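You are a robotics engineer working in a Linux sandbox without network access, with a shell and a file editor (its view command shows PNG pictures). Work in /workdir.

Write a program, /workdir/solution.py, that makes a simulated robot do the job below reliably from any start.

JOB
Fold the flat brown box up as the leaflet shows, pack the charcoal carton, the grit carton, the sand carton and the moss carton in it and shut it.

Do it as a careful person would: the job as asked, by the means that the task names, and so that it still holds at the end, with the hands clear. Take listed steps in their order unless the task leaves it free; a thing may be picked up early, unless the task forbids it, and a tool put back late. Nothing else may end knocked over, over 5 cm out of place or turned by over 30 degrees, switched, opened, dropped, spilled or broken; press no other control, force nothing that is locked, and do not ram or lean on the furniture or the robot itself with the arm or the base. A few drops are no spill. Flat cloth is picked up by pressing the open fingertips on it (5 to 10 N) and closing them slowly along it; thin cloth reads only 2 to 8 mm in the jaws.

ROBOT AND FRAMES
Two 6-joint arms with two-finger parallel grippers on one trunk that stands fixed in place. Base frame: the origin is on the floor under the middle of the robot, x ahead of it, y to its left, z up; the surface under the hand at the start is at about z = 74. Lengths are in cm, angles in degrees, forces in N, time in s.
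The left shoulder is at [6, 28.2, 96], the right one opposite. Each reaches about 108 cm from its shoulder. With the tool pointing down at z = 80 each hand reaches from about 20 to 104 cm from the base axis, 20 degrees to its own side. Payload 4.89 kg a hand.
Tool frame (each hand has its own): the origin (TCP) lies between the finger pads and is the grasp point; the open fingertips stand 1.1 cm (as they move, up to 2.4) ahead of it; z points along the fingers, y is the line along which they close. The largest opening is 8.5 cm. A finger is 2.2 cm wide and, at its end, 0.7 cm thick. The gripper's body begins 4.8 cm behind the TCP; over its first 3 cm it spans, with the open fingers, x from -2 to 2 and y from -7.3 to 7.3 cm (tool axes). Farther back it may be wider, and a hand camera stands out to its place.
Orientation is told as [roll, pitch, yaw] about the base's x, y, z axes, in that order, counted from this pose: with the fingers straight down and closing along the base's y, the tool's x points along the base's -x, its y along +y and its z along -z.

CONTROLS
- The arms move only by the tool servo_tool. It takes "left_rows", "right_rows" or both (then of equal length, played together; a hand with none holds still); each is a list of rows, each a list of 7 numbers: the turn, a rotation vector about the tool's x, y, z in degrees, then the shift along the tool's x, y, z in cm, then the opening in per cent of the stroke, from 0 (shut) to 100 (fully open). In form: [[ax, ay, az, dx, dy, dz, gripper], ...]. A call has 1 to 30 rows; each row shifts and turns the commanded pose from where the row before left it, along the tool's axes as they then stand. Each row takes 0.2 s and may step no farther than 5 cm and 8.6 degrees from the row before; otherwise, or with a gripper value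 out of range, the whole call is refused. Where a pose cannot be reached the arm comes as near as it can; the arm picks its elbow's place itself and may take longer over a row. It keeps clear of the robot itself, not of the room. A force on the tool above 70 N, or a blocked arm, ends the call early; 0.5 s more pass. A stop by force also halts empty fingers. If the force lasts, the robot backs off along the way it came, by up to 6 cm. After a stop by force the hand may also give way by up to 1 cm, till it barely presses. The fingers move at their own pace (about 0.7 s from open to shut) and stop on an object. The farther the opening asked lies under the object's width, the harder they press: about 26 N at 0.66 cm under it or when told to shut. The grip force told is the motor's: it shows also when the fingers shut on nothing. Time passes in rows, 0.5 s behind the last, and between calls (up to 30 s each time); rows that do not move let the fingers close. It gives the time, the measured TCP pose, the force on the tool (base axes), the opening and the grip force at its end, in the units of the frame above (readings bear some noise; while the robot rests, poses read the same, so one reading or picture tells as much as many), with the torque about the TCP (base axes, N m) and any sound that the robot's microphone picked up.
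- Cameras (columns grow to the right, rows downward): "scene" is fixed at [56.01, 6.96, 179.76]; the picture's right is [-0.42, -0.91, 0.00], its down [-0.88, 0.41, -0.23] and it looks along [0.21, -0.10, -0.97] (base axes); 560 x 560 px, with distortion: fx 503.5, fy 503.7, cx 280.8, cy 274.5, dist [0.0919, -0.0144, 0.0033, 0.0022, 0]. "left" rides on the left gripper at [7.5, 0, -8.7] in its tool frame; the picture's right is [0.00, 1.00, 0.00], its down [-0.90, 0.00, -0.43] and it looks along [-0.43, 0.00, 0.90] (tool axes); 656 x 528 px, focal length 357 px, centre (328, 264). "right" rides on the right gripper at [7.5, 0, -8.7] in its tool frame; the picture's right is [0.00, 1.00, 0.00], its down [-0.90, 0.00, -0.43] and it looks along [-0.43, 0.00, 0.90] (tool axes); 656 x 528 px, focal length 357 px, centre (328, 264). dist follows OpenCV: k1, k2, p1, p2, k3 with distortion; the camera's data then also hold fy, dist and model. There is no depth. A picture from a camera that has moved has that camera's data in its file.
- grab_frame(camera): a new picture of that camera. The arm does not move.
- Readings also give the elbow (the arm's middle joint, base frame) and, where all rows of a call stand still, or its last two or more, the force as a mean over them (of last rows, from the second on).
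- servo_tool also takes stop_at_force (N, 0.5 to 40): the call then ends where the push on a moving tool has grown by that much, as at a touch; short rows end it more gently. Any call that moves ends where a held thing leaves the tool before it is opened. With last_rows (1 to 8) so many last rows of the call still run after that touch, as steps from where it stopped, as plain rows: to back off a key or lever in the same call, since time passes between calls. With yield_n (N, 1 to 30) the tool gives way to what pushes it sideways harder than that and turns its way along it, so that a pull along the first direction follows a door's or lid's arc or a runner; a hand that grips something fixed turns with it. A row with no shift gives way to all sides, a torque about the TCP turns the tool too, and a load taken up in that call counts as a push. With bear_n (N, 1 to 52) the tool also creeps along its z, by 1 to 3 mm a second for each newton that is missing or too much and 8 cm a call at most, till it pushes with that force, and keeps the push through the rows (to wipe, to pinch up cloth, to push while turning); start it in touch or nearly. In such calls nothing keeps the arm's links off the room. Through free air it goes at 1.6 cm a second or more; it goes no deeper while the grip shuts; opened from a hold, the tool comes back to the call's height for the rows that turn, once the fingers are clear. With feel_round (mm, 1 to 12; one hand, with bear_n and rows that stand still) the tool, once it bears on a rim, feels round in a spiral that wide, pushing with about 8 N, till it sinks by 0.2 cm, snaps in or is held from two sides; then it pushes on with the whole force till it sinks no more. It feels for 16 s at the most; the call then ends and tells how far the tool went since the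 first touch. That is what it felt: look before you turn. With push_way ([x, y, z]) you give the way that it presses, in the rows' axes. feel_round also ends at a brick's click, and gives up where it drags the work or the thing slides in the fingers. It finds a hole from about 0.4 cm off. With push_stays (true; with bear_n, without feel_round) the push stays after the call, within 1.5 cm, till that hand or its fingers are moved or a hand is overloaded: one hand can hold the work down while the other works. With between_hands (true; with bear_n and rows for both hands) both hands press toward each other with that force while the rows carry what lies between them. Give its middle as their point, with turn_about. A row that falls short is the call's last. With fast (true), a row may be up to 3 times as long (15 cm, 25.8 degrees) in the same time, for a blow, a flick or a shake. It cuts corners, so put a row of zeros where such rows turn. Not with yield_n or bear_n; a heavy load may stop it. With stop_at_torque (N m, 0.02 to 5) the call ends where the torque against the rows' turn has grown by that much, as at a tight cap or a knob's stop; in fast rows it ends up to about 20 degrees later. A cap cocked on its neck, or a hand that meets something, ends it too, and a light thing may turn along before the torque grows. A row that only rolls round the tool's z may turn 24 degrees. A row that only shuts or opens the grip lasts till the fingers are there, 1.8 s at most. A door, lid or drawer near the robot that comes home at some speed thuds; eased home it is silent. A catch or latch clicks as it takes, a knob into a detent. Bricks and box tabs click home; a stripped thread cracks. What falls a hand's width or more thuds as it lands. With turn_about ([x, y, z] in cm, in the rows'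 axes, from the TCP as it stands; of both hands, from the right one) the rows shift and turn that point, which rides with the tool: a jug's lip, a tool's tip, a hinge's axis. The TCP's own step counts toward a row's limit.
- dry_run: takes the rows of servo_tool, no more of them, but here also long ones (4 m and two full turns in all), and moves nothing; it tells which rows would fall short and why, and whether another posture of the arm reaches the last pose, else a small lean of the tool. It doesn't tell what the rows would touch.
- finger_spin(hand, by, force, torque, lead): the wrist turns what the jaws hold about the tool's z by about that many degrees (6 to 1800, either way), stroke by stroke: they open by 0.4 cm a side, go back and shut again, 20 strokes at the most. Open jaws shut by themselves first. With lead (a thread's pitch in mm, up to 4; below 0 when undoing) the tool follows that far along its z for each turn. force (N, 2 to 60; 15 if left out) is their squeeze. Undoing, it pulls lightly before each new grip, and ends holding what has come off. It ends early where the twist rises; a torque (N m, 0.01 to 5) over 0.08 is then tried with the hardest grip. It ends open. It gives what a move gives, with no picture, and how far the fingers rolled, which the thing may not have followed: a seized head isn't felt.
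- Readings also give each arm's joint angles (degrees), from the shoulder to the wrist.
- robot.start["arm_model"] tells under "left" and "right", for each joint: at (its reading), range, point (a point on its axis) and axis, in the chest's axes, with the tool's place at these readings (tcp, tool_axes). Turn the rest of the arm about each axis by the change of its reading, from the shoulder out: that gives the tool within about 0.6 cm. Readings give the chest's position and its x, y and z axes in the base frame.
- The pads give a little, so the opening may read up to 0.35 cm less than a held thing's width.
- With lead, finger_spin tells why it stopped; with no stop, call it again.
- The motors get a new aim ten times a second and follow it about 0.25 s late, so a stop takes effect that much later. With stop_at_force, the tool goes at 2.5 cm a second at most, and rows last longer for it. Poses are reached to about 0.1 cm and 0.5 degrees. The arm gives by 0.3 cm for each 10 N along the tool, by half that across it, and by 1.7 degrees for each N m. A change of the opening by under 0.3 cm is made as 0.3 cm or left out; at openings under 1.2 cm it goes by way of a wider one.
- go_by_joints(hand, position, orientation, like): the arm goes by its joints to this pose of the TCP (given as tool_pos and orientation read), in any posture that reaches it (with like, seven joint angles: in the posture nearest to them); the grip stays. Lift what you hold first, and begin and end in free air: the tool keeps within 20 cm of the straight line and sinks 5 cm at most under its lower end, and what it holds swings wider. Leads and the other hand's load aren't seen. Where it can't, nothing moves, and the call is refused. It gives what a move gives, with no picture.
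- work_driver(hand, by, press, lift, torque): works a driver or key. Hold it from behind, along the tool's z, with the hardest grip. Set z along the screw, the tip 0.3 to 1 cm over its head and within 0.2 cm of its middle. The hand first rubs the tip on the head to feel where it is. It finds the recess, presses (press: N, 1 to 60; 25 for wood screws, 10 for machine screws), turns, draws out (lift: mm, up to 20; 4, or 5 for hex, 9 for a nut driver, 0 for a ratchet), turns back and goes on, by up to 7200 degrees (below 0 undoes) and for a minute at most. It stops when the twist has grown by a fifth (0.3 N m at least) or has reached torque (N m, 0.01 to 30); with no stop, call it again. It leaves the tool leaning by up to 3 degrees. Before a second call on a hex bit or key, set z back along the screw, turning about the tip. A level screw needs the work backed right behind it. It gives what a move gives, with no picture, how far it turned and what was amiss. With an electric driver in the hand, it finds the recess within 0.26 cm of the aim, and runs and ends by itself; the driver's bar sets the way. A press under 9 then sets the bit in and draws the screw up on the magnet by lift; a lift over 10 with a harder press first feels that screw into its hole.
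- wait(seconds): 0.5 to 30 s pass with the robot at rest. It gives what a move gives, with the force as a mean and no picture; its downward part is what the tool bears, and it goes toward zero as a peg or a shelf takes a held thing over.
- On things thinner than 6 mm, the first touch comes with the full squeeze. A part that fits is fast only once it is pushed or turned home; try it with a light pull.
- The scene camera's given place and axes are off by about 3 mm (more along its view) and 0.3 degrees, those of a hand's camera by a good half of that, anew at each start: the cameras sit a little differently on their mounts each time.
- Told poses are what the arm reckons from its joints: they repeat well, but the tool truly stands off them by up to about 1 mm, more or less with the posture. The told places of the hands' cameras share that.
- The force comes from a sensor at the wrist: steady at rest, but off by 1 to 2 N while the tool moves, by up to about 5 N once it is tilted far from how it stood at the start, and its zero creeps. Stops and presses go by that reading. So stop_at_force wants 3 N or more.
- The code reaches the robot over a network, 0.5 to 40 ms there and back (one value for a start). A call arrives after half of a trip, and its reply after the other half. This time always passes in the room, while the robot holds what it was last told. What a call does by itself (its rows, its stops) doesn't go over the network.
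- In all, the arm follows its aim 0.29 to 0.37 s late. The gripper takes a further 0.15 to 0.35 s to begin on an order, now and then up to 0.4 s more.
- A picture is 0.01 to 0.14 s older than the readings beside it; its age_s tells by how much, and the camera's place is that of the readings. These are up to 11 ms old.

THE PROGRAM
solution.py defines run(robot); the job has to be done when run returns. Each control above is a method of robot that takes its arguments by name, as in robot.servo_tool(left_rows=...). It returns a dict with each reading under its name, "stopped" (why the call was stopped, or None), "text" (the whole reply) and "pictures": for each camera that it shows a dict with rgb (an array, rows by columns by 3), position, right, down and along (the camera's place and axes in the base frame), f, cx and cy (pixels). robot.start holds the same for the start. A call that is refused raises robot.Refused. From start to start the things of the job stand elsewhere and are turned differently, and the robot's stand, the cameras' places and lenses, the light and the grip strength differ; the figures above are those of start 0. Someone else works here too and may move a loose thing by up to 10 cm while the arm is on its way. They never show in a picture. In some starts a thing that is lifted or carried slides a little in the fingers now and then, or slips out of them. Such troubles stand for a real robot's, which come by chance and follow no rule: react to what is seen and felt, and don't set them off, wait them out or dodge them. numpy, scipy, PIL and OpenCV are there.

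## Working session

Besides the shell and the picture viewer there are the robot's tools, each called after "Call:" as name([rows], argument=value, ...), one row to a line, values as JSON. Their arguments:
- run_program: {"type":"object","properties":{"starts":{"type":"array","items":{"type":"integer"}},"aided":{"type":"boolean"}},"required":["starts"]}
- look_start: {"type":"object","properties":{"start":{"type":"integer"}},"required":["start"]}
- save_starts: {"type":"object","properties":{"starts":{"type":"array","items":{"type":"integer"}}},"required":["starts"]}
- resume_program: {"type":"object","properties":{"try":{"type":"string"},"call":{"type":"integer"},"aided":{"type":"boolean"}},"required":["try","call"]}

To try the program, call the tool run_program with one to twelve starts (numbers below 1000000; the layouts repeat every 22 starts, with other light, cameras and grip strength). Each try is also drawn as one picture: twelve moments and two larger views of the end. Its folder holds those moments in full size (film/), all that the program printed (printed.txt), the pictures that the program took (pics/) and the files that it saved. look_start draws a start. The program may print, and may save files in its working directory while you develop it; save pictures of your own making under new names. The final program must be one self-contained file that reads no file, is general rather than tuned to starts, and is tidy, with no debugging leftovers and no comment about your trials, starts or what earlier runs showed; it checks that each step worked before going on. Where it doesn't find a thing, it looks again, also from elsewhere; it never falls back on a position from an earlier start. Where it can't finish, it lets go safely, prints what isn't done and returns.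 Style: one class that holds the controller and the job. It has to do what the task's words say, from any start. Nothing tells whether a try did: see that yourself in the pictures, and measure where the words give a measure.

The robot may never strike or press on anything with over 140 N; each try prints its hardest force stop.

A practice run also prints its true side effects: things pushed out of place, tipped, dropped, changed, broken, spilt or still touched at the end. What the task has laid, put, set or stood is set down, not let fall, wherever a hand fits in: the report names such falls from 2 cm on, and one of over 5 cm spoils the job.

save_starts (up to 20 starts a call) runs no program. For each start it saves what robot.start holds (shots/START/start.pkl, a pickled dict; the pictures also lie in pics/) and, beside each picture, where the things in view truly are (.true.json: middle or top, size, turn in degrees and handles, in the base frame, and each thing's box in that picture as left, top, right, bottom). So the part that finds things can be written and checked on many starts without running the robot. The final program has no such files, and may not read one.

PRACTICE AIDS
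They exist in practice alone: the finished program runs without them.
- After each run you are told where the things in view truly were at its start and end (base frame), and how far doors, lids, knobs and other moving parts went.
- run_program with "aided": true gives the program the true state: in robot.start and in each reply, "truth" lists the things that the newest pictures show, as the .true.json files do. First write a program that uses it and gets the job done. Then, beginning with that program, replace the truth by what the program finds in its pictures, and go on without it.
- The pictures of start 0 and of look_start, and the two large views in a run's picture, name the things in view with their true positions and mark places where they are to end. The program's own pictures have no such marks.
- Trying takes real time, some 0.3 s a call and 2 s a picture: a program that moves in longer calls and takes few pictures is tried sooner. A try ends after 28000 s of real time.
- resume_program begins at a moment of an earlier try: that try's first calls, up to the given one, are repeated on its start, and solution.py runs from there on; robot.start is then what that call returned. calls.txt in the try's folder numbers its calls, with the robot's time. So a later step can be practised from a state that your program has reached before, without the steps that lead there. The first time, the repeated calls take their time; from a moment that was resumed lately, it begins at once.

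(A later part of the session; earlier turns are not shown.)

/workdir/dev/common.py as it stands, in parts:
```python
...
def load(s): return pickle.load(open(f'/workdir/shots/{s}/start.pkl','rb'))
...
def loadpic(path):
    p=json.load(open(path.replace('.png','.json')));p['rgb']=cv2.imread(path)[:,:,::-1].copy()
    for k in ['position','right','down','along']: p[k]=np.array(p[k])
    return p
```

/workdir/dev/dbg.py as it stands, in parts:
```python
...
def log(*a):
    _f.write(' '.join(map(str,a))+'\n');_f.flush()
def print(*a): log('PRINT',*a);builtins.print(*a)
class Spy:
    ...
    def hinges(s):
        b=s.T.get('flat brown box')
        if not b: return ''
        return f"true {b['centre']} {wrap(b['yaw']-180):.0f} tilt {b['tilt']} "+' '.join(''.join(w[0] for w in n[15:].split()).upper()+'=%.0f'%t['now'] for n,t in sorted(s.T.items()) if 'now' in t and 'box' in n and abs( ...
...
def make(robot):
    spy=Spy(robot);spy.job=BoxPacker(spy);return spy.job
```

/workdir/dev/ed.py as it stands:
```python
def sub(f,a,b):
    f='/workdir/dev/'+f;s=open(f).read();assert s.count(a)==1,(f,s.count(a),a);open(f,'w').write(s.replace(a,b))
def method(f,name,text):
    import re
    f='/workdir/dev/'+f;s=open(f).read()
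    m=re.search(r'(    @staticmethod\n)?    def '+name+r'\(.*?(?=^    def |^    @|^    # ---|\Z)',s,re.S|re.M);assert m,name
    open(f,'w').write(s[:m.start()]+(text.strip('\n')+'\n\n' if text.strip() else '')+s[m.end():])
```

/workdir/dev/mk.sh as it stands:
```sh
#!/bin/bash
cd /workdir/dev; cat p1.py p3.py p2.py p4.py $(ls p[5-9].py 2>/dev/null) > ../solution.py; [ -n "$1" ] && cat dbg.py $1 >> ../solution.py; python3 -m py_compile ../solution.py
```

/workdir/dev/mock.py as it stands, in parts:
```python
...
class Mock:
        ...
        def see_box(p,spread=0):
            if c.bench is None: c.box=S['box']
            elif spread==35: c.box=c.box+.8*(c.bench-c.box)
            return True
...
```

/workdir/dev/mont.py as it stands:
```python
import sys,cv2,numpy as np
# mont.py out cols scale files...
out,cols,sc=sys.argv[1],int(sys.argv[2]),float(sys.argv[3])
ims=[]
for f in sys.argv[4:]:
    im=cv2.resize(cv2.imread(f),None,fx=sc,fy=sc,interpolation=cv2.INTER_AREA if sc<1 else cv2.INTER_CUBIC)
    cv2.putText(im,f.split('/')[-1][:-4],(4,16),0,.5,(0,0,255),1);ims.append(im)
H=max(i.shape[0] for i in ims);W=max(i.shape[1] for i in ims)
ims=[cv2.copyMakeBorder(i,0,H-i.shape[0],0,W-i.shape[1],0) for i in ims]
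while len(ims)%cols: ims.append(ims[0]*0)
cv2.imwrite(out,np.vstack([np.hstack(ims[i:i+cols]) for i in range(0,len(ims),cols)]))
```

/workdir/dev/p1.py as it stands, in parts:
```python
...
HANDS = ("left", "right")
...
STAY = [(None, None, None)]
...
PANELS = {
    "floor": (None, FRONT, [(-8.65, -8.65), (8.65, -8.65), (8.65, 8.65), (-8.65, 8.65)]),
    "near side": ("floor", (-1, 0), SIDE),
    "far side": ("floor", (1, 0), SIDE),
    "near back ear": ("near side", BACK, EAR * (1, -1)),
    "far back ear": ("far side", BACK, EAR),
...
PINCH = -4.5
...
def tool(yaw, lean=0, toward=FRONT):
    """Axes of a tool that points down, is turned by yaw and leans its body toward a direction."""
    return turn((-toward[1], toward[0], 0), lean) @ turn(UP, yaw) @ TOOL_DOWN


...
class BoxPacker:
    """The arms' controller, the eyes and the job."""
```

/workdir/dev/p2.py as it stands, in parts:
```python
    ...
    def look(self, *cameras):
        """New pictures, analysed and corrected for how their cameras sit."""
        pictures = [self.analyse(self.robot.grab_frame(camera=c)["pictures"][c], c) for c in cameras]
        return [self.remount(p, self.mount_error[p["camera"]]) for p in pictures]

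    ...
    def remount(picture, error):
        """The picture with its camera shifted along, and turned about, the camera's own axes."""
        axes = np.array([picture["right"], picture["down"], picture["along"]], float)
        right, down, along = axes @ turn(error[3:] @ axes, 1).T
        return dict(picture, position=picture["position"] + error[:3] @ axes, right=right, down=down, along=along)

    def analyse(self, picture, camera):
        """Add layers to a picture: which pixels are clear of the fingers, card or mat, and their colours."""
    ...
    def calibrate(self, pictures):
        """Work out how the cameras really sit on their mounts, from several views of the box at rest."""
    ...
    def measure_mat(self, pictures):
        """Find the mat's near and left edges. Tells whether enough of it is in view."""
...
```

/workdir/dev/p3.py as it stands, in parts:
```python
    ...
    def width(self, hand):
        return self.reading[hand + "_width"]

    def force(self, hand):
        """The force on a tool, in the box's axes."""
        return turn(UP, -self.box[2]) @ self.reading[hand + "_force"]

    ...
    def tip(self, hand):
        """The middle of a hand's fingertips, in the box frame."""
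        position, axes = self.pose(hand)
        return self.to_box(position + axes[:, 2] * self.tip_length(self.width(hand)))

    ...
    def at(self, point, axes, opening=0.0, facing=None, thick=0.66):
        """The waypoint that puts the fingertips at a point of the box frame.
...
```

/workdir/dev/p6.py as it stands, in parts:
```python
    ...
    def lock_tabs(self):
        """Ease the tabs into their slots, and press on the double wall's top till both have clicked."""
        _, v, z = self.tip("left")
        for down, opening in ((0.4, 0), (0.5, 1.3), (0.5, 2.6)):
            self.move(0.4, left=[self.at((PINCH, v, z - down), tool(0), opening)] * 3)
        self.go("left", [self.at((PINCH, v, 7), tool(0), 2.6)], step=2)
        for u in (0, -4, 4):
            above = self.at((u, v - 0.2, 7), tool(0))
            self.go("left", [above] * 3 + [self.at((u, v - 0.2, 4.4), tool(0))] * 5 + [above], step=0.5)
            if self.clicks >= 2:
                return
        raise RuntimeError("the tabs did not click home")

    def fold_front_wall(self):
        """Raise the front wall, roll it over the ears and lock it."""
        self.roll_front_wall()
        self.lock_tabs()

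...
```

```bash
cd /workdir/dev; grep "BOX\|CAL\|==" ../runs/103_start303/log.txt | cut -c1-200; sed -n '/roll_front_wall/,$p' ../runs/103_start303/log.txt | sed 's/fold_front_wall:[0-9]*>//' | cut -c1-150 | tail -24; cat > rp.py <<'E'
from data import *
R='/workdir/runs/102_start303/pics/'
class Rb: start=load(303)
B=BoxPacker(Rb);W=[8.5];B.width=lambda h:W[0]
def L(*fs): return [B.remount(B.analyse(loadpic(R+f+'.png'),f[4:]),B.mount_error[f[4:]]) for f in fs]
P=L('002_left','003_right','004_scene');B.measure_mat(P[:2]);print(B.see_box(P,50),B.box,B.mat_near,B.mat_left)
W[0]=0;P+=L('007_left','008_right','010_left','011_right');B.calibrate(P);print(B.box,B.mount_error)
print(B.see_box(L('017_left','018_right','019_scene'),35),B.box)
B.pressing='floor from the front';print(B.see_box(L('025_right','026_scene')),B.box)
B.creases={'near side':90,'far side':90,**{n:-44 for n in PANELS if n.endswith(' ear')}};print(B.see_box(L('053_right')),B.box)
B.creases.update({'near back ear':90,'far back ear':90});print(B.see_box(L('064_right')),B.box)
print(B.see_box(L('072_left','073_scene')),B.box)
B.creases.update({'near front ear':90,'far front ear':90});print(B.see_box(L('083_left')),B.box.tolist())
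E
python rp.py
```

```text
  BOX True [80.21 -7.66 -5.61] true [80.2, -7.4, 74.2] -6 tilt 0 
  BOX True [ 70.39 -10.29  -2.94] true [70.4, -10.4, 74.2] -3 tilt 0 
  BOX True [ 69.49 -10.57  -1.1 ] true [69.5, -10.6, 74.2] -1 tilt 0 
  BOX True [ 69.56 -10.55  -1.22] true [69.6, -10.6, 74.1] -1 tilt 0 
  BOX True [ 69.92 -10.52  -1.43] true [69.8, -10.6, 74.1] -2 tilt 0 LBE=-44 LFE=-44 LS=95 RBE=-44 RFE=-44 RS=95
  BOX True [ 69.92 -10.54  -1.42] true [69.8, -10.6, 74.1] -2 tilt 0 LBE=90 LFE=-44 LS=85 RBE=90 RFE=-44 RS=85
  BOX True [ 69.95 -10.53  -0.87] true [69.8, -10.6, 74.1] -1 tilt 0 LBE=90 LFE=-44 LS=85 RBE=90 RFE=-44 RS=85
  BOX False [ 69.95 -10.53  -0.87] true [69.9, -10.6, 74.1] -1 tilt 0 LBE=90 LFE=90 LS=83 RBE=90 RFE=89 RS=84
69 t=161 109>roll_front_wall:1078>raise_front_wall:1054>lift_edge:971 l [-0.05 21.13  0.95] F[-0.1 -0.1  0.1] w0.0 pin[-8  2 35] 
70 t=162 109>roll_front_wall:1078>raise_front_wall:1054>lift_edge:976 l [-0.08 21.19 -0.01] F[-2.4  2.6  7.1] w0.0 pin[-7  2 34] 
71 t=164 109>roll_front_wall:1078>raise_front_wall:1054>lift_edge:978 l [-0.01 20.23 -0.02] F[-2.5  5.3  5.6] w0.0 pin[-7  2 34] 
72 t=165 109>roll_front_wall:1078>raise_front_wall:1054>lift_edge:978 l [ 0.01 20.14  0.01] F[-2.4 12.7  5.9] w0.0 pin[-7  1 34] 
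73 t=169 109>roll_front_wall:1078>raise_front_wall:1054>lift_edge:985 l [-0.02 16.69  5.06] F[0.5 4.2 2.6] w0.0 pin[-6  1 34] 
74 t=172 d_front_wall:1109>roll_front_wall:1078>raise_front_wall:1056 l [-4.56 21.67  0.66] F[0.3 0.  0.6] w0.0 pin[-6  1 34] 
75 t=175 d_front_wall:1109>roll_front_wall:1078>raise_front_wall:1058 l [-4.52 15.89  1.67] F[-0.7  6.3  2.3] w0.0 pin[-6  1 34] 
76 t=179 d_front_wall:1109>roll_front_wall:1078>raise_front_wall:1059 l [-4.51  8.21  6.61] F[-0.5  1.7  3.8] w0.0 pin[-5  1 34] 
77 t=183 roll_front_wall:1081 l [-4.52  6.27  4.09] F[-0.5 -0.7  3.6] w5.57 pin[-6  1 34] 
78 t=185 roll_front_wall:1084 l [-4.51  6.34  3.48] F[-0.6 -0.6  2.9] w5.32 pin[-6  1 34] 
79 t=186 roll_front_wall:1084 l [-4.52  6.46  3.  ] F[ 1.  -1.2  3.6] w4.96 pin[-6  0 34] 
80 t=188 roll_front_wall:1084 l [-4.49  6.6   2.48] F[-1.5 -1.5  3.7] w4.51 pin[-5  1 34] 
81 t=189 roll_front_wall:1084 l [-4.49  6.84  1.96] F[-0.5 -1.3  4.2] w3.95 pin[-5  1 34] 
82 t=190 roll_front_wall:1084 l [-4.51  7.12  1.56] F[-0.5 -1.8  3.8] w3.39 pin[-5  1 34] 
83 t=192 roll_front_wall:1084 l [-4.52  7.44  1.29] F[-0.7 -3.7  4. ] w2.69 pin[-5  1 34] 
84 t=194 roll_front_wall:1088 l [-4.5   7.71  1.42] F[ 3.9 -9.9  0. ] w2.07 pin[-6  2 34] 
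85 t=195 roll_front_wall:1088 l [-4.5   7.93  1.47] F[ 4.4 -9.  -5.8] w1.68 pin[-5  3 35] 
86 t=196 roll_front_wall:1088 l [-4.51  8.3   1.5 ] F[ 2.2 -3.8 -4.6] w0.92 pin[-5  3 34] 
87 t=198 lock_tabs:1098 l [-4.51  8.3   1.49] F[-1.4 -3.5 10.9] w0.92 pin[-4  3 34] 
88 t=199 lock_tabs:1098 l [-4.53  8.43  0.86] F[-0.7 -1.2 -0.5] w1.37 pin[-5  3 34] 
89 t=200 lock_tabs:1098 l [-4.5   8.42  0.87] F[-0.3 -0.5  0.1] w2.55 pin[-5  3 34] 
90 t=202 lock_tabs:1099 l [-4.56  8.43  6.84] F[-0.5 -0.  -0.4] w2.55 pin[-5  3 34] 
91 t=208 lock_tabs:1102 l [-0.04  8.19  6.86] F[-0.2  0.2 -0.3] w0.0 pin[-4  2 36]  heard: click, click
PRINT locked
True [80.25 -7.66 -5.6 ] 62.0 35.0
[80.17 -7.36 -5.52] {'left': array([-0.04, -0.06, -0.17,  0.06, -0.01,  0.06]), 'right': array([ 0.15, -0.06, -0.11, -0.09,  0.14, -0.03]), 'scene': array([ 0.02,  0.11, -0.03, -0.16, -0.22, -0.2 ])}
True [ 69.9  -10.23  -1.86]
True [ 69.98 -10.25  -1.91]
True [ 70.27 -10.21  -2.19]
True [ 70.26 -10.21  -2.18]
True [ 70.36 -10.18  -1.41]
False [70.36115694157577, -10.179278057060412, -1.405927581973581]
```

```bash
cd /workdir/dev; cat > x4.py <<'E'
def run(robot):
    c=make(robot);c.__dict__.update(box=np.array([70.36115694157577, -10.179278057060412, -1.405927581973581]),mat_near=62,mat_left=35,pressing='floor from the back',creases={n:90 for n in PANELS if n.endswith((' ear',' side'))},bench=np.array([69,-10.36,0]))
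    c.mount_error={'left': np.array([-0.04, -0.06, -0.17,  0.06, -0.01,  0.06]), 'right': np.array([ 0.15, -0.06, -0.11, -0.09,  0.14, -0.03]), 'scene': np.array([ 0.02,  0.11, -0.03, -0.16, -0.22, -0.2 ])}
    c.opening={h:0.0 for h in HANDS};c.look('left');log(c.robot.hinges())
    try:
        c.fold_front_wall()
        print('locked')
    except Exception: log(traceback.format_exc());print('CRASH',traceback.format_exc()[-100:])
E
./mk.sh x4.py
```

```text
(no output)
```

Call:
resume_program(try="102_start303", call=63, aided=true)

```text
start 303: the program ran to its end; ended at 202 s after 24 calls; force stops 0; side effects: kit box is still touched; picture: runs/104_start303/film.png
truly, at the start (base frame, cm): flat brown box middle [80.2, -7.4, 74.2], turned 174.0 degrees; charcoal carton middle [66.6, 17.3, 75.0], turned 89.0 degrees; flat brown box inside top [80.2, -7.6, 74.3], turned 174.0 degrees; grit carton middle [83.5, 19.6, 75.0], turned -45.0 degrees; sand carton middle [81.2, 35.5, 75.0], turned -126.0 degrees; moss carton middle [99.5, 21.7, 75.0], turned -151.0 degrees; finial middle [68.2, 43.4, 75.4], turned -90.0 degrees; finial middle [68.2, 48.0, 75.4], turned -90.0 degrees; finial middle [72.8, 43.4, 75.4], turned -90.0 degrees; finial middle [72.8, 48.0, 75.4], turned -90.0 degrees; corner post middle [81.8, 46.5, 81.9], turned -90.0 degrees; flat brown box right back ear middle [67.8, -17.5, 74.2], turned to -0.0 degrees (shut 90.0, open 0.0); flat brown box right side middle [68.9, -6.3, 74.2], turned to -0.0 degrees (shut 90.0, open 0.0); corner post middle [86.4, 46.5, 81.9], turned -90.0 degrees; flat brown box right lid wing middle [67.8, -28.8, 74.1], turned to -0.0 degrees (shut 90.0, open 0.0); flat brown box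 right front ear middle [70.1, 4.9, 74.2], turned to 0.0 degrees (shut 90.0, open 0.0)
truly, at the end (base frame, cm): flat brown box middle [70.4, -10.3, 74.1], turned 178.0 degrees; charcoal carton middle [66.6, 17.3, 75.0], turned 89.0 degrees; flat brown box inside top [70.4, -10.5, 74.3], turned 178.0 degrees; grit carton middle [83.5, 19.6, 75.0], turned -45.0 degrees; sand carton middle [81.2, 35.5, 75.0], turned -126.0 degrees; moss carton middle [99.5, 21.7, 75.0], turned -151.0 degrees; flat brown box wall top middle [70.7, -2.0, 79.5], turned to 88.1 degrees (shut 90.0, open 0.0); flat brown box inner wall middle [70.7, -2.4, 76.9], turned to 91.1 degrees (shut 90.0, open 0.0); flat brown box front wall middle [70.7, -1.6, 76.8], turned to 89.5 degrees (shut 90.0, open 0.0); flat brown box left back ear middle [75.8, -18.8, 76.8], turned to 90.5 degrees (shut 90.0, open 0.0); flat brown box right back ear middle [64.4, -18.5, 76.8], turned to 89.6 degrees (shut 90.0, open 0.0); flat brown box back wall middle [70.0, -21.6, 74.2], turned to 0.3 degrees (shut 90.0, open 0.0); flat brown box right front ear middle [65.0, -1.8, 76.8], turned to 89.6 degrees (shut 90.0, open 0.0); flat brown box left front ear middle [76.4, -2.2, 76.8], turned to 89.6 degrees (shut 90.0, open 0.0); flat brown box left side middle [79.0, -10.6, 76.8], turned to 90.0 degrees (shut 90.0, open 0.0); flat brown box right side middle [61.7, -10.0, 76.8], turned to 90.0 degrees (shut 90.0, open 0.0)
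truly, parts that move: flat brown box right back ear turns from 90 (shut) to 0 (open) degrees: -0 at the start, -78.9 to 166.5 on the way, 89.6 at the end; flat brown box right side turns from 90 (shut) to 0 (open) degrees: -0 at the start, -0.1 to 161.2 on the way, 90 at the end; flat brown box right lid wing turns from 90 (shut) to 0 (open) degrees: -0 at the start, -0 to 0.5 on the way, 0.4 at the end; flat brown box right front ear turns from 90 (shut) to 0 (open) degrees: 0 at the start, -78.9 to 164 on the way, 89.6 at the end; flat brown box lid flap turns from 90 (shut) to 0 (open) degrees: -0 at the start, -0 to 0.4 on the way, 0.4 at the end; flat brown box lid turns from 90 (shut) to 0 (open) degrees: 0.1 at the start, -0.2 to 0.1 on the way, -0.2 at the end; flat brown box inner wall turns from 90 (shut) to 0 (open) degrees: 0 at the start, -0.5 to 109.7 on the way, 91.1 at the end; flat brown box wall top turns from 90 (shut) to 0 (open) degrees: -0 at the start, -0 to 96.3 on the way, 88.1 at the end
locked
```

```bash
cd /workdir/dev; cat $(ls -d ../runs/1*_start303 | tail -1)/log.txt | sed 's/[a-z_:0-9]*>roll_front_wall:[0-9]*>//' | cut -c1-170 | head -40
```

```text
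true [70.2, -10.3, 74.1] -2 tilt 0 LBE=90 LFE=90 LS=83 RBE=90 RFE=88 RS=84
2 t=152 raise_front_wall:1054>lift_edge:971 l [-0.03 21.01  1.02] F[-0.5  0.2  0.2] w0.0 pin[-8  2 36] 
3 t=154 raise_front_wall:1054>lift_edge:976 l [-0.1  21.07 -0.01] F[-1.2  0.8  4.6] w0.0 pin[-7  2 35] 
4 t=155 raise_front_wall:1054>lift_edge:978 l [ 0.   20.2  -0.02] F[-0.7  6.6  6.2] w0.0 pin[-7  2 35] 
5 t=156 raise_front_wall:1054>lift_edge:978 l [ 0.02 20.11 -0.03] F[-1.7 11.9  7.4] w0.0 pin[-7  1 35] 
6 t=160 raise_front_wall:1054>lift_edge:985 l [-0.03 16.61  5.29] F[-2.3  6.   5.6] w0.0 pin[-6  1 35] 
7 t=164 raise_front_wall:1056 l [-4.46 21.68  0.76] F[ 0.  -0.2  0.8] w0.0 pin[-6  1 35] 
8 t=166 raise_front_wall:1058 l [-4.5  15.82  1.73] F[-1.4  6.2  2.3] w0.0 pin[-6  1 35] 
9 t=170 raise_front_wall:1059 l [-4.52  8.12  6.67] F[-0.6  1.7  3.2] w0.0 pin[-6  1 35] 
10 t=175 fold_front_wall:1109>roll_front_wall:1081 l [-4.53  6.22  4.2 ] F[-0.3  1.2  4.7] w5.57 pin[-5  0 35] 
11 t=177 fold_front_wall:1109>roll_front_wall:1084 l [-4.53  6.27  3.59] F[0.7 0.5 4.1] w5.29 pin[-5  1 35] 
12 t=178 fold_front_wall:1109>roll_front_wall:1084 l [-4.48  6.37  2.92] F[-0.6 -0.5  3.1] w4.93 pin[-5  0 35] 
13 t=180 fold_front_wall:1109>roll_front_wall:1084 l [-4.56  6.62  2.41] F[ 0.9 -0.7  2.6] w4.56 pin[-5  1 35] 
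14 t=182 fold_front_wall:1109>roll_front_wall:1084 l [-4.53  6.81  1.98] F[ 1.1 -2.2  2.7] w3.95 pin[-6  1 35] 
15 t=183 fold_front_wall:1109>roll_front_wall:1084 l [-4.53  7.13  1.61] F[-0.7 -1.6  2.8] w3.19 pin[-5  1 35] 
16 t=185 fold_front_wall:1109>roll_front_wall:1084 l [-4.57  7.47  1.21] F[ 0.2 -2.2  2.4] w2.6 pin[-5  1 35] stopped in row 2 (left hand): the held thing left the tool; 
17 t=186 fold_front_wall:1109>roll_front_wall:1088 l [-4.55  7.73  1.39] F[ 1.  -6.5 -0.6] w2.04 pin[-5  1 35] 
18 t=188 fold_front_wall:1109>roll_front_wall:1088 l [-4.55  7.96  1.58] F[-0.2 -6.  -6. ] w1.57 pin[-5  2 35] 
19 t=190 fold_front_wall:1109>roll_front_wall:1088 l [-4.52  8.27  1.7 ] F[-3.  -0.6 -7. ] w0.95 pin[-4  2 35] 
20 t=192 fold_front_wall:1110>lock_tabs:1098 l [-4.51  8.27  1.7 ] F[-7.4  2.2  4.8] w0.95 pin[-4  2 34] 
21 t=193 fold_front_wall:1110>lock_tabs:1098 l [-4.47  8.28  1.22] F[-0.2  0.1  0.2] w1.37 pin[-4  2 35] 
22 t=195 fold_front_wall:1110>lock_tabs:1098 l [-4.53  8.28  1.24] F[ 0.1 -0.1  0.2] w2.63 pin[-4  2 35] 
23 t=196 fold_front_wall:1110>lock_tabs:1099 l [-4.47  8.24  6.97] F[-0.6  0.4 -0.3] w2.63 pin[-4  2 34] 
24 t=202 fold_front_wall:1110>lock_tabs:1102 l [-0.01  8.09  6.99] F[-0.1  0.2 -0.7] w0.0 pin[-3  2 34]  heard: click, click
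PRINT locked
```

```bash
cd /workdir/dev; python - <<'E'
s=open('x4.py').read()
s=s.replace("c.look('left');log(c.robot.hinges())","""log(c.tip('left'),c.force('left'),c.width('left'),robot.start['stopped']);c.look('right');log(c.robot.hinges())
    mv=c.move
    def move(*a,**k):
        r=mv(*a,**k);c.look('right');log('     ',c.robot.hinges());return r
    c.move=move""").replace('c.fold_front_wall()','c.lock_tabs()')
open('x5.py','w').write(s)
E
./mk.sh x5.py
```

```text
(no output)
```

Call:
resume_program(try="102_start303", call=81, aided=true)

```text
start 303: the program ran to its end; ended at 215 s after 16 calls; force stops 0; side effects: kit box is still touched; picture: runs/105_start303/film.png
truly, at the start (base frame, cm): flat brown box middle [80.2, -7.4, 74.2], turned 174.0 degrees; charcoal carton middle [66.6, 17.3, 75.0], turned 89.0 degrees; flat brown box inside top [80.2, -7.6, 74.3], turned 174.0 degrees; grit carton middle [83.5, 19.6, 75.0], turned -45.0 degrees; sand carton middle [81.2, 35.5, 75.0], turned -126.0 degrees; moss carton middle [99.5, 21.7, 75.0], turned -151.0 degrees; finial middle [68.2, 43.4, 75.4], turned -90.0 degrees; finial middle [68.2, 48.0, 75.4], turned -90.0 degrees; finial middle [72.8, 43.4, 75.4], turned -90.0 degrees; finial middle [72.8, 48.0, 75.4], turned -90.0 degrees; corner post middle [81.8, 46.5, 81.9], turned -90.0 degrees; flat brown box right back ear middle [67.8, -17.5, 74.2], turned to -0.0 degrees (shut 90.0, open 0.0); flat brown box right side middle [68.9, -6.3, 74.2], turned to -0.0 degrees (shut 90.0, open 0.0); corner post middle [86.4, 46.5, 81.9], turned -90.0 degrees; flat brown box right lid wing middle [67.8, -28.8, 74.1], turned to -0.0 degrees (shut 90.0, open 0.0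); flat brown box right front ear middle [70.1, 4.9, 74.2], turned to 0.0 degrees (shut 90.0, open 0.0)
truly, at the end (base frame, cm): flat brown box middle [70.4, -10.3, 74.1], turned 178.0 degrees; charcoal carton middle [66.6, 17.3, 75.0], turned 89.0 degrees; flat brown box inside top [70.4, -10.5, 74.3], turned 178.0 degrees; grit carton middle [83.5, 19.6, 75.0], turned -45.0 degrees; sand carton middle [81.2, 35.5, 75.0], turned -126.0 degrees; moss carton middle [99.5, 21.7, 75.0], turned -151.0 degrees; flat brown box inner wall middle [70.7, -0.6, 79.7], turned to 63.8 degrees (shut 90.0, open 0.0); flat brown box left back ear middle [75.8, -18.8, 76.8], turned to 90.5 degrees (shut 90.0, open 0.0); flat brown box right back ear middle [64.4, -18.5, 76.8], turned to 89.6 degrees (shut 90.0, open 0.0); flat brown box left front ear middle [76.4, -2.2, 76.8], turned to 89.6 degrees (shut 90.0, open 0.0); flat brown box back wall middle [70.0, -21.7, 74.2], turned to 0.3 degrees (shut 90.0, open 0.0); flat brown box wall top middle [70.8, 1.8, 78.4], turned to 46.8 degrees (shut 90.0, open 0.0); flat brown box front wall middle [70.7, 0.1, 76.1], turned to 47.9 degrees (shut 90.0, open 0.0); flat brown box left side middle [79.0, -10.6, 76.8], turned to 90.2 degrees (shut 90.0, open 0.0); flat brown box right side middle [61.7, -10.0, 76.8], turned to 90.3 degrees (shut 90.0, open 0.0); flat brown box right front ear middle [65.0, -1.7, 76.8], turned to 88.2 degrees (shut 90.0, open 0.0)
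truly, parts that move: flat brown box right back ear turns from 90 (shut) to 0 (open) degrees: -0 at the start, -0 to 89.6 on the way, 89.6 at the end; flat brown box right side turns from 90 (shut) to 0 (open) degrees: -0 at the start, -0 to 90.3 on the way, 90.3 at the end; flat brown box right lid wing turns from 90 (shut) to 0 (open) degrees: -0 at the start, -0 to -0 on the way, -0 at the end; flat brown box right front ear turns from 90 (shut) to 0 (open) degrees: 0 at the start, 0 to 97.1 on the way, 88.2 at the end; flat brown box left back ear turns from 90 (shut) to 0 (open) degrees: 90.5 at the start, 90.5 to 90.5 on the way, 90.5 at the end; flat brown box back wall turns from 90 (shut) to 0 (open) degrees: 0.2 at the start, 0.2 to 0.3 on the way, 0.3 at the end; flat brown box left side turns from 90 (shut) to 0 (open) degrees: 82.6 at the start, 82.6 to 90.2 on the way, 90.2 at the end; flat brown box left front ear turns from 90 (shut) to 0 (open) degrees: 89.6 at the start, 88.9 to 97.1 on the way, 89.6 at the end
CRASH abs
    raise RuntimeError("the tabs did not click home")
RuntimeError: the tabs did not click home
```

```bash
cd /workdir/dev; R=$(ls -d ../runs/1*_start303 | tail -1); cat $R/log.txt | cut -c1-170 | head -22; python mont.py a.png 3 0.7 $(ls $R/pics/*right.png | tail -8 | head -6)
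```

```text
[-4.53  8.23  1.64] [-1.14 -2.63 -8.  ] 0.95 None
true [70.3, -10.3, 74.1] -2 tilt 0 FW=90 IW=111 LBE=90 LFE=90 LS=89 RBE=90 RFE=90 RS=89 WT=69
2 t=190 lock_tabs:1098 l [-4.53  8.23  1.64] F[-2.8 -1.7  0.9] w0.95 pin[-4  1 35] 
      true [70.3, -10.3, 74.1] -2 tilt 0 FW=90 IW=111 LBE=90 LFE=90 LS=89 RBE=90 RFE=90 RS=89 WT=70
4 t=192 lock_tabs:1098 l [-4.48  8.29  1.41] F[-0.1 -0.1  0.2] w1.37 pin[-4  1 35] 
      true [70.3, -10.3, 74.1] -2 tilt 0 FW=90 IW=109 LBE=90 LFE=90 LS=89 RBE=90 RFE=90 RS=89 WT=69
6 t=193 lock_tabs:1098 l [-4.45  8.34  1.41] F[-0.1 -0.2  0.3] w2.63 pin[-5  1 35] 
      true [70.3, -10.3, 74.1] -2 tilt 0 FW=90 IW=109 LBE=90 LFE=90 LS=89 RBE=90 RFE=90 RS=89 WT=69
8 t=195 lock_tabs:1099 l [-4.49  8.27  7.22] F[-0.5  0.4 -0.4] w2.63 pin[-4  1 34] 
      true [70.3, -10.3, 74.1] -2 tilt 0 FW=90 IW=109 LBE=90 LFE=90 LS=89 RBE=90 RFE=90 RS=89 WT=69
10 t=201 lock_tabs:1102 l [0.05 8.13 7.19] F[-0.7 -0.  -0.7] w0.0 pin[-4  1 35] 
      true [70.4, -10.3, 74.1] -2 tilt 0 FW=49 IW=64 LBE=90 LFE=89 LS=90 RBE=90 RFE=88 RS=90 WT=47
12 t=207 lock_tabs:1102 l [-4.01  8.07  7.22] F[-0.1  0.1 -0.4] w0.0 pin[-4  1 34] 
      true [70.4, -10.3, 74.1] -2 tilt 0 FW=48 IW=64 LBE=90 LFE=90 LS=90 RBE=90 RFE=88 RS=90 WT=47
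14 t=214 lock_tabs:1102 l [4.02 8.11 5.59] F[-1.7 -0.4  3.3] w0.0 pin[-3  1 34] 
15 t=215 lock_tabs:1102 l [4.06 8.11 7.21] F[-0.5  0.3 -0.8] w0.0 pin[-3  1 34] 
      true [70.4, -10.3, 74.1] -2 tilt 0 FW=48 IW=64 LBE=90 LFE=90 LS=90 RBE=90 RFE=88 RS=90 WT=47
Traceback (most recent call last):
  File "solution.py", line 1294, in run
    c.lock_tabs()
    ~~~~~~~~~~~^^
  File "solution.py", line 1105, in lock_tabs
```

View /workdir/dev/a.png

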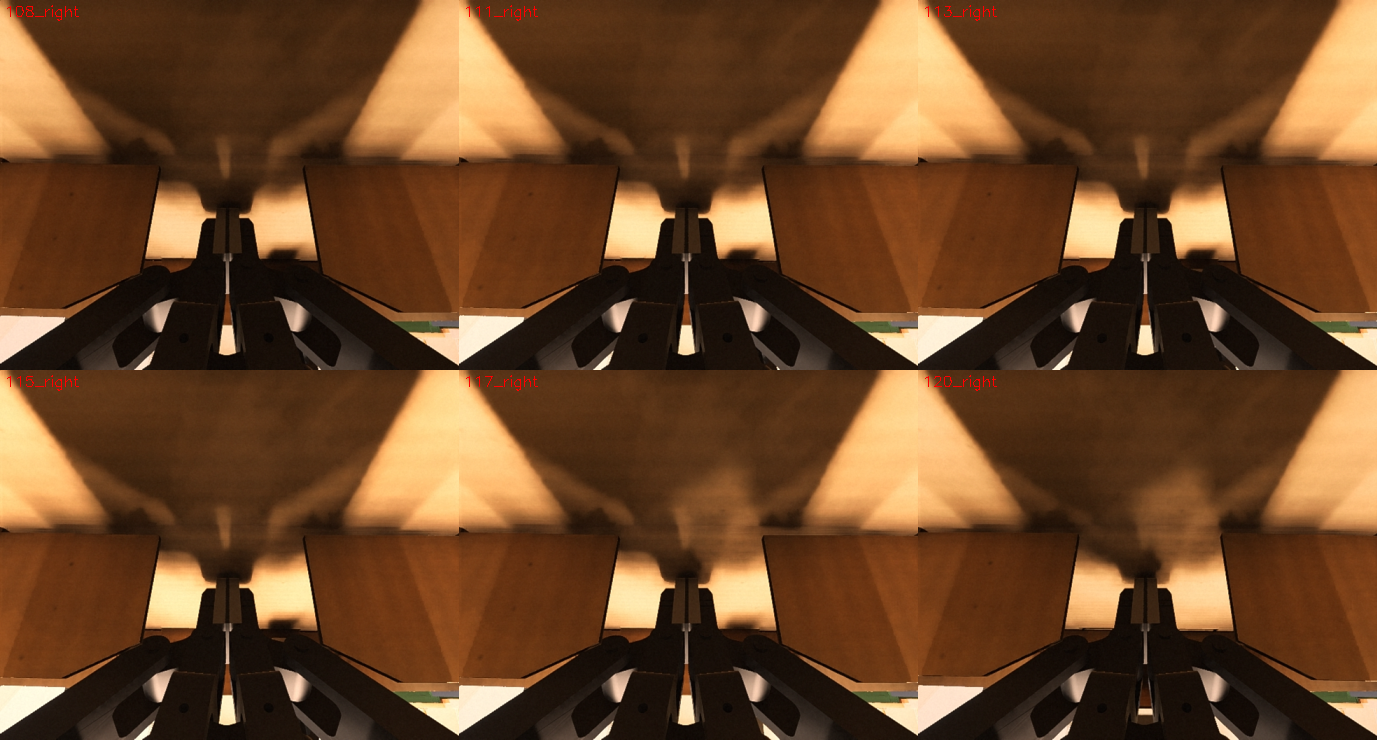

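```bash
cd /workdir/dev; python - <<'E'
from ed import *
sub('p6.py','''        for down, opening in ((0.4, 0), (0.5, 1.3), (0.5, 2.6)):
            self.move(0.4, left=[self.at((PINCH, v, z - down), tool(0), opening)] * 3)
''','''        for down in (0.4, 0.6, 0.8, 1.0):
            self.move(0.4, left=[self.at((PINCH, v, z - down), tool(0))] * 3)
            if self.force("left")[2] > 8:
                break
        # As the fingers open under this push they slide down, and take the inner wall along.
        for opening in (1.3, 2.6):
            self.move(0.4, left=[self.at((PINCH, v, z - down - 0.1), tool(0), opening)] * 3)
''')
E
./mk.sh x5.py; for f in ../runs/0[6-8]*/log.txt; do grep -m1 -A2 "lock_tabs" $f | sed 's/.*l \[/[/; s/pin.*//' | tr -d '\n' | cut -c1-140; echo; done | grep . | tail -32
```

```text
[-4.51  8.23  1.52] F[-1.8  2.4 10.6] w0.92 [-4.44  8.26  0.93] F[-0.1  0.3  0.8] w1.23 [-4.43  8.21  0.94] F[ 0.1 -0.4  0.7] w2.55 
[-4.41  8.27  1.64] F[-0.5 -0.9  8. ] w0.93 [-4.39  8.27  1.03] F[0.1 0.1 0.1] w1.25 [-4.42  8.22  1.06] F[-0.1  0.2  0.1] w2.56 
[-4.46  8.15  1.57] F[-1.8 -0.2 10.9] w0.91 [-4.44  8.09  0.97] F[ 0.5 -0.9  0.7] w1.31 [-4.42  8.05  0.98] F[ 0.4 -1.1  1.2] w2.59 
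[-4.52  8.24  1.73] F[-4.4  2.5  8.5] w0.93 [-4.57  8.27  1.18] F[-0.9 -0.3  1. ] w1.31 [-4.49  8.29  1.19] F[-0.8 -0.1  0.5] w2.62 
[-4.55  8.25  1.49] F[-3.4  2.3 12.4] w0.92 [-4.52  8.2   0.86] F[ 0.1 -0.2  0.1] w1.33 [-4.5   8.28  0.84] F[ 0.2 -0.2 -0.3] w2.6 
[-4.42  8.23  1.65] F[-3.3 -0.2 11.3] w0.91 [-4.36  8.28  0.95] F[0.1 0.5 0.1] w1.32 [-4.35  8.27  0.99] F[-0.1  0.6  0. ] w2.64 
[-4.44  8.2   1.81] F[-3.8 -1.4  9.5] w0.91 [-4.42  8.28  1.28] F[-0.8 -1.2 -0.4] w1.33 [-4.4   8.23  1.27] F[-1.1 -0.6  0.1] w2.6 
[-4.49  8.21  1.85] F[ 0.6 -0.8  6.7] w0.96 [-4.5   8.28  1.34] F[ 0.2 -0.7  0. ] w1.32 [-4.48  8.23  1.36] F[ 0.2 -0.9 -0.2] w2.6 
[-4.42  8.76  1.33] F[-0.2 -2.4 13. ] w0.92 [-4.51  8.89  0.47] F[-1.9 -2.7  1. ] w1.36 [-4.48  8.85  0.57] F[ 1.5 -2.4  1.6] w2.68 
[-4.41  8.32  1.71] F[-2.  -1.8  9. ] w0.93 [-4.4   8.39  1.17] F[-0.5 -1.1  0.2] w1.28 [-4.39  8.32  1.19] F[0.2 0.  0.2] w2.56 
[-4.47  8.18  1.7 ] F[-2.3  0.1 10.3] w0.91 [-4.5   8.19  1.18] F[ 0.8 -0.6  0.6] w1.31 [-4.47  8.15  1.19] F[ 0.7 -0.4  0.6] w2.64 
[-4.49  8.21  1.72] F[ 0.1 -1.5  8.2] w0.91 [-4.5   8.23  1.19] F[-0.2  0.3  0.2] w1.23 [-4.48  8.23  1.24] F[-0.2 -0.5 -0.2] w2.56 
[-4.49  8.17  1.89] F[-1.6 -0.8  5.5] w0.91 [-4.5   8.16  1.45] F[-0.1 -0.4  0.6] w1.32 [-4.47  8.17  1.42] F[-0.3 -0.   0.4] w2.59 
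[-4.38  8.22  1.62] F[-2.3  0.2  9.6] w0.91 [-4.38  8.3   1.09] F[ 1.3 -0.8 -0.4] w1.25 [-4.35  8.32  1.09] F[ 1.1 -0.8  0. ] w2.62 
[-4.42  8.29  1.71] F[-2.4 -2.3  9.7] w0.92 [-4.42  8.36  1.16] F[ 0.6 -0.1 -0.3] w1.36 [-4.47  8.36  1.14] F[ 0.5  0.1 -0.1] w2.65 
[-4.49  8.23  1.57] F[-6.1  2.9 10. ] w0.91 [-4.46  8.19  0.94] F[-0.2  0.3 -0.4] w1.25 [-4.43  8.25  0.99] F[-0.2  0.5  0.2] w2.55 
[-4.41  8.25  1.63] F[-2.3  4.6 10. ] w0.93 [-4.44  8.19  1.09] F[-0.2  0.   0. ] w1.33 [-4.43  8.22  1.06] F[-0.3 -0.2 -0.1] w2.61 
[-4.47  8.1   1.68] F[-2.8  3.1  9.2] w0.92 [-4.56  8.08  1.17] F[0.1 0.3 0. ] w1.32 [-4.54  8.05  1.17] F[-0.4 -0.   0.1] w2.64 
[-4.47  8.26  1.57] F[ 0.5 -1.4  8.9] w0.92 [-4.44  8.32  0.97] F[-0.1 -0.6  0.4] w1.24 [-4.44  8.28  0.98] F[-0.  -0.4  0.4] w2.57 
[-4.44  8.21  1.58] F[-2.9  0.7 11.1] w0.91 [-4.41  8.25  0.95] F[-0.2  0.6 -0.5] w1.31 [-4.41  8.3   0.98] F[-0.   0.8 -0.6] w2.59 
[-4.48  8.26  1.53] F[-4.1 -0.7 11.3] w0.93 [-4.55  8.28  0.89] F[0.  0.2 0.3] w1.33 [-4.46  8.24  0.9 ] F[-0.3  0.3  0.2] w2.6 
[-4.48  8.31  1.71] F[-0.7  1.3  7.5] w0.91 [-4.47  8.3   1.22] F[-0.2 -0.4 -0.4] w1.31 [-4.46  8.38  1.22] F[ 0.2 -0.2 -0.1] w2.6 
[-4.36  8.29  1.58] F[-6.   3.   5.9] w0.93 [-4.34  8.24  1.05] F[-0.3 -0.8  0.2] w1.33 [-4.39  8.26  1.05] F[ 0.1 -0.9  1. ] w2.63 
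```

Call:
resume_program(try="102_start303", call=81, aided=true)

```text
start 303: the program ran to its end; ended at 218 s after 20 calls; force stops 0; side effects: kit box is still touched; picture: runs/106_start303/film.png
truly, at the start (base frame, cm): flat brown box middle [80.2, -7.4, 74.2], turned 174.0 degrees; charcoal carton middle [66.6, 17.3, 75.0], turned 89.0 degrees; flat brown box inside top [80.2, -7.6, 74.3], turned 174.0 degrees; grit carton middle [83.5, 19.6, 75.0], turned -45.0 degrees; sand carton middle [81.2, 35.5, 75.0], turned -126.0 degrees; moss carton middle [99.5, 21.7, 75.0], turned -151.0 degrees; finial middle [68.2, 43.4, 75.4], turned -90.0 degrees; finial middle [68.2, 48.0, 75.4], turned -90.0 degrees; finial middle [72.8, 43.4, 75.4], turned -90.0 degrees; finial middle [72.8, 48.0, 75.4], turned -90.0 degrees; corner post middle [81.8, 46.5, 81.9], turned -90.0 degrees; flat brown box right back ear middle [67.8, -17.5, 74.2], turned to -0.0 degrees (shut 90.0, open 0.0); flat brown box right side middle [68.9, -6.3, 74.2], turned to -0.0 degrees (shut 90.0, open 0.0); corner post middle [86.4, 46.5, 81.9], turned -90.0 degrees; flat brown box right lid wing middle [67.8, -28.8, 74.1], turned to -0.0 degrees (shut 90.0, open 0.0); flat brown box right front ear middle [70.1, 4.9, 74.2], turned to 0.0 degrees (shut 90.0, open 0.0)
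truly, at the end (base frame, cm): flat brown box middle [70.4, -10.3, 74.1], turned 178.0 degrees; charcoal carton middle [66.6, 17.3, 75.0], turned 89.0 degrees; flat brown box inside top [70.4, -10.5, 74.3], turned 178.0 degrees; grit carton middle [83.5, 19.6, 75.0], turned -45.0 degrees; sand carton middle [81.2, 35.5, 75.0], turned -126.0 degrees; moss carton middle [99.5, 21.7, 75.0], turned -151.0 degrees; flat brown box inner wall middle [70.7, -0.7, 79.7], turned to 64.3 degrees (shut 90.0, open 0.0); flat brown box left back ear middle [75.8, -18.8, 76.8], turned to 90.5 degrees (shut 90.0, open 0.0); flat brown box right back ear middle [64.4, -18.5, 76.8], turned to 89.6 degrees (shut 90.0, open 0.0); flat brown box left front ear middle [76.4, -2.2, 76.8], turned to 89.5 degrees (shut 90.0, open 0.0); flat brown box back wall middle [70.0, -21.7, 74.2], turned to 0.3 degrees (shut 90.0, open 0.0); flat brown box wall top middle [70.8, 1.8, 78.5], turned to 46.8 degrees (shut 90.0, open 0.0); flat brown box front wall middle [70.8, 0.1, 76.1], turned to 48.2 degrees (shut 90.0, open 0.0); flat brown box left side middle [79.0, -10.6, 76.8], turned to 90.3 degrees (shut 90.0, open 0.0); flat brown box right side middle [61.8, -10.0, 76.8], turned to 90.4 degrees (shut 90.0, open 0.0); flat brown box right front ear middle [65.0, -1.7, 76.8], turned to 88.2 degrees (shut 90.0, open 0.0)
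truly, parts that move: flat brown box right back ear turns from 90 (shut) to 0 (open) degrees: -0 at the start, -0 to 89.6 on the way, 89.6 at the end; flat brown box right side turns from 90 (shut) to 0 (open) degrees: -0 at the start, -0 to 90.4 on the way, 90.4 at the end; flat brown box right lid wing turns from 90 (shut) to 0 (open) degrees: -0 at the start, -0 to -0 on the way, -0 at the end; flat brown box right front ear turns from 90 (shut) to 0 (open) degrees: 0 at the start, 0 to 89.6 on the way, 88.2 at the end; flat brown box inner wall turns from 90 (shut) to 0 (open) degrees: 110.6 at the start, 64.3 to 110.6 on the way, 64.3 at the end; flat brown box front wall turns from 90 (shut) to 0 (open) degrees: 90 at the start, 48.2 to 90 on the way, 48.2 at the end; flat brown box wall top turns from 90 (shut) to 0 (open) degrees: 69.4 at the start, 46.8 to 69.7 on the way, 46.8 at the end; flat brown box left back ear turns from 90 (shut) to 0 (open) degrees: 90.5 at the start, 90.5 to 90.5 on the way, 90.5 at the end
CRASH abs
    raise RuntimeError("the tabs did not click home")
RuntimeError: the tabs did not click home
```

```bash
cd /workdir/dev; R=$(ls -d ../runs/1*_start303 | tail -1); cat $R/log.txt | sed 's/true.*tilt 0//; s/LBE.*RS=..//' | cut -c1-170 | head -22
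```

```text
[-4.53  8.23  1.64] [-1.14 -2.63 -8.  ] 0.95 None
 FW=90 IW=111  WT=69
2 t=190 lock_tabs:1098 l [-4.53  8.23  1.64] F[-2.8 -1.7  0.9] w0.95 pin[-4  1 35] 
       FW=90 IW=111  WT=70
4 t=192 lock_tabs:1098 l [-4.52  8.23  1.64] F[-3.9 -1.   4.8] w0.95 pin[-4  1 34] 
       FW=90 IW=110  WT=70
6 t=193 lock_tabs:1098 l [-4.52  8.23  1.63] F[-5.3 -0.2  8.7] w0.95 pin[-4  1 34] 
       FW=90 IW=110  WT=70
8 t=194 lock_tabs:1103 l [-4.48  8.29  1.01] F[-0.3  0.1  0. ] w1.37 pin[-5  1 35] 
       FW=90 IW=109  WT=69
10 t=196 lock_tabs:1103 l [-4.49  8.25  0.97] F[-0.3  0.2  0.1] w2.63 pin[-4  1 35] 
       FW=90 IW=109  WT=69
12 t=198 lock_tabs:1104 l [-4.46  8.24  7.25] F[-0.6  0.4 -0.1] w2.63 pin[-4  1 34] 
       FW=52 IW=64  WT=47
14 t=204 lock_tabs:1107 l [0.05 8.13 7.18] F[-0.4 -0.  -0.4] w0.0 pin[-4  2 34] 
       FW=50 IW=64  WT=47
16 t=210 lock_tabs:1107 l [-3.97  8.14  7.19] F[-0.3  0.2 -0.6] w0.0 pin[-4  1 34] 
       FW=49 IW=64  WT=47
18 t=217 lock_tabs:1107 l [4.02 8.12 5.61] F[-1.2 -0.8  3. ] w0.0 pin[-3  2 34] 
19 t=218 lock_tabs:1107 l [4.04 8.05 7.2 ] F[-0.6 -0.  -0.4] w0.0 pin[-3  1 34] 
       FW=48 IW=64  WT=47
Traceback (most recent call last):
```

```bash
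cd /workdir/dev; for f in ../runs/0[5-9]*/log.txt ../runs/10[34]*/log.txt; do grep -m1 -B2 "lock_tabs" $f | head -2 | sed 's/.*l \[/[/; s/pin.*//; s/.*tilt [0-9]*//; s/LBE=.. //; s/RBE=.. //' | tr -d '\n' | cut -c1-140; echo; done | grep WT | tail -24; grep -m1 -A1 -B3 "lock_tabs" $(grep -l "did not click" ../runs/*/log.txt | tail -5) | cut -c1-60,90-220 | tail -20
```

```text
[-4.52  7.87  0.61] F[-0.8 -1.6  6.1] w0.92  FW=90 IW=119 LFE=90 LS=88 RFE=90 RS=88 WT=60
[-4.52  8.23  1.57] F[ 2.1 -3.5 -2.6] w0.92  FW=90 IW=110 LFE=90 LS=90 RFE=90 RS=90 WT=70
[-4.41  8.27  1.65] F[ 1.  -4.4 -3. ] w0.93  FW=90 IW=109 LFE=90 LS=90 RFE=90 RLW=1 RS=90 WT=71
[-4.46  8.15  1.58] F[ 2.5 -5.3 -3.6] w0.91  FW=90 IW=110 LFE=90 LS=90 RFE=90 RS=90 WT=70
[-4.52  8.25  1.74] F[-0.6 -1.3 -4.9] w0.93  FW=90 IW=109 LFE=90 LS=90 RFE=90 RS=90 WT=71
[-4.56  8.25  1.49] F[ 0.5 -4.4 -4.9] w0.92  FW=90 IW=111 LFE=90 LLW=1 LS=90 RFE=90 RS=90 WT=70
[-4.43  8.23  1.65] F[-1.6 -3.4 -0.6] w0.91  FW=90 IW=110 LFE=90 LS=90 RFE=90 RS=90 WT=70
[-4.45  8.19  1.82] F[ 1.6 -5.8 -0.9] w0.91  FW=90 IW=109 LFE=90 LS=90 RFE=90 RS=90 WT=71
[-4.5   8.2   1.86] F[ 0.6 -4.5 -2. ] w0.96  FW=90 IW=109 LFE=90 LS=90 RFE=90 RS=90 WT=71
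[-4.42  8.75  1.33] F[ 1.1  7.9 -2.1] w0.92  FW=90 IW=112 LFE=90 LS=88 RFE=90 RS=88 WT=68
[-4.42  8.32  1.71] F[ 2. -3. -3.] w0.93  FW=90 IW=109 LFE=90 LS=90 RFE=90 RLW=1 RS=90 WT=71
[-4.47  8.19  1.7 ] F[ 2.2 -6.5 -2.3] w0.91  FW=90 IW=110 LFE=90 LS=90 RFE=90 RS=90 WT=70
[-4.49  8.22  1.73] F[ 2.5 -5.9 -0.2] w0.91  FW=90 IW=109 LFE=90 LS=90 RFE=90 RS=90 WT=71
[-4.49  8.17  1.9 ] F[ 0.6 -3.5  0.2] w0.91  FW=90 IW=109 LFE=90 LS=90 RFE=90 RLW=1 RS=90 WT=71
[-4.38  8.22  1.63] F[ 3.5 -6.4 -2.6] w0.91  FW=90 IW=109 LFE=90 LS=90 RFE=90 RLW=1 RS=90 WT=71
[-4.43  8.28  1.71] F[ 1.8 -5.8 -2.8] w0.92  FW=90 IW=109 LFE=90 LS=90 RFE=90 RS=90 WT=71
[-4.5   8.23  1.57] F[-2.3 -1.1 -4.2] w0.91  FW=90 IW=109 LFE=90 LS=90 RFE=90 RS=90 WT=71
[-4.41  8.26  1.64] F[ 1.9  0.5 -2.2] w0.93  FW=90 IW=109 LFE=90 LS=90 RFE=90 RS=90 WT=71
[-4.47  8.11  1.69] F[ 4.4 -7.2 -3. ] w0.92  FW=90 IW=110 LFE=90 LS=90 RFE=90 RLW=1 RS=90 WT=70
[-4.47  8.26  1.58] F[ 2.1 -5.  -4.5] w0.92  FW=90 IW=109 LFE=90 LS=90 RFE=90 RS=90 WT=71
[-4.44  8.22  1.59] F[ 1.2 -3.7 -0.4] w0.91  FW=90 IW=109 LFE=90 LS=90 RFE=90 RS=90 WT=71
[-4.49  8.26  1.54] F[-0.7 -2.6 -0.7] w0.93  FW=90 IW=109 LFE=90 LS=90 RFE=90 RS=90 WT=71
[-4.49  8.31  1.72] F[ 2.  -3.3 -4.9] w0.91  FW=90 IW=110 LFE=90 LS=90 RFE=90 RLW=1 RS=90 WT=70
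[-4.37  8.29  1.59] F[-2.5 -1.1 -8.5] w0.93  FW=90 IW=110 LFE=90 LS=90 RFE=90 RS=90 WT=70
../runs/035_start4/log.txt-114 t=230 work:1035>attempt:1012>3  8.29  1.02] F[ 0.2 -1.5  0.7] w2.2 pin[-9  2 35] 
../runs/035_start4/log.txt-115 t=232 work:1035>attempt:1012>2  7.85  6.04] F[  4.4 -22.1 -11.4] w1.52 pin[-4 16 35] 
../runs/035_start4/log.txt:116 t=235 work:1035>attempt:1012> 4.9 ] F[-0.9  0.9 -0.4] w1.32 pin[-2 13 34] 
../runs/035_start4/log.txt-117 t=236 work:1035>attempt:1012> 6.13] F[  4.  -13.3  -9.1] w1.4 pin[-4 13 35] 
--
../runs/066_start18/log.txt-133 t=282 rk:1091>attempt:1070>f_wall:952 l [-4.39  8.55  1.29] F[ 3.2  4.3 -3. ] w1.44 pin[-5 -1 35] 
../runs/066_start18/log.txt-134 t=284 rk:1091>attempt:1070>f_wall:952 l [-4.42  8.75  1.33] F[ 1.1  7.9 -2.1] w0.92 pin[-5 -1 35] 
../runs/066_start18/log.txt-  == true [70.0, -23.1, 74.1] 3 E=90 LS=88 RBE=89 RFE=90 RS=88 WT=68
../runs/066_start18/log.txt:136 t=286 work:1091>attempt:1070s:962 l [-4.42  8.76  1.33] F[-0.2 -2.4 13. ] w0.92 pin[-4 -1 35] 
../runs/066_start18/log.txt-137 t=287 work:1091>attempt:1070s:962 l [-4.51  8.89  0.47] F[-1.9 -2.7  1. ] w1.36 pin[-4 -1 35] 
--
../runs/105_start303/log.txt-[-4.53  8.23  1.64] [-1.14 -2.6
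../runs/105_start303/log.txt-true [70.3, -10.3, 74.1] -2 til0 LS=89 RBE=90 RFE=90 RS=89 WT=69
../runs/105_start303/log.txt:2 t=190 lock_tabs:1098 l [-4.539] w0.95 pin[-4  1 35] 
../runs/105_start303/log.txt-      true [70.3, -10.3, 74.1]  LFE=90 LS=89 RBE=90 RFE=90 RS=89 WT=70
--
../runs/106_start303/log.txt-[-4.53  8.23  1.64] [-1.14 -2.6
../runs/106_start303/log.txt-true [70.3, -10.3, 74.1] -2 til RBE=90 RFE=90 RS=89 WT=69
../runs/106_start303/log.txt:2 t=190 lock_tabs:1098 l [-4.539] w0.95 pin[-4  1 35] 
../runs/106_start303/log.txt-      true [70.3, -10.3, 74.1]  LS=89 RBE=90 RFE=90 RS=89 WT=70
```

```bash
cd /workdir/dev; cp bak16/p6.py p6.py; python - <<'E'
s=open('x5.py').read()
s=s.replace("        c.lock_tabs()\n","""        _,v,z=c.tip('left')
        A=lambda dv,z,o=1.7: c.at((PINCH,v+dv,z),tool(0),o)
        c.move(0.4,left=[A(0,z-0.4,0)]*3)
        c.move(2.7,left=[(None,None,1.7),A(0,6.6),A(0,6.6),A(0.9,6.6),A(0.9,6.1),A(0.9,5.6),A(0.9,5.1),A(0.9,4.6)]+STAY*3)
        c.move(left=[A(0.9,7)]);c.move(left=STAY*25)
""")
open('x6.py','w').write(s)
E
./mk.sh x6.py
```

```text
(no output)
```

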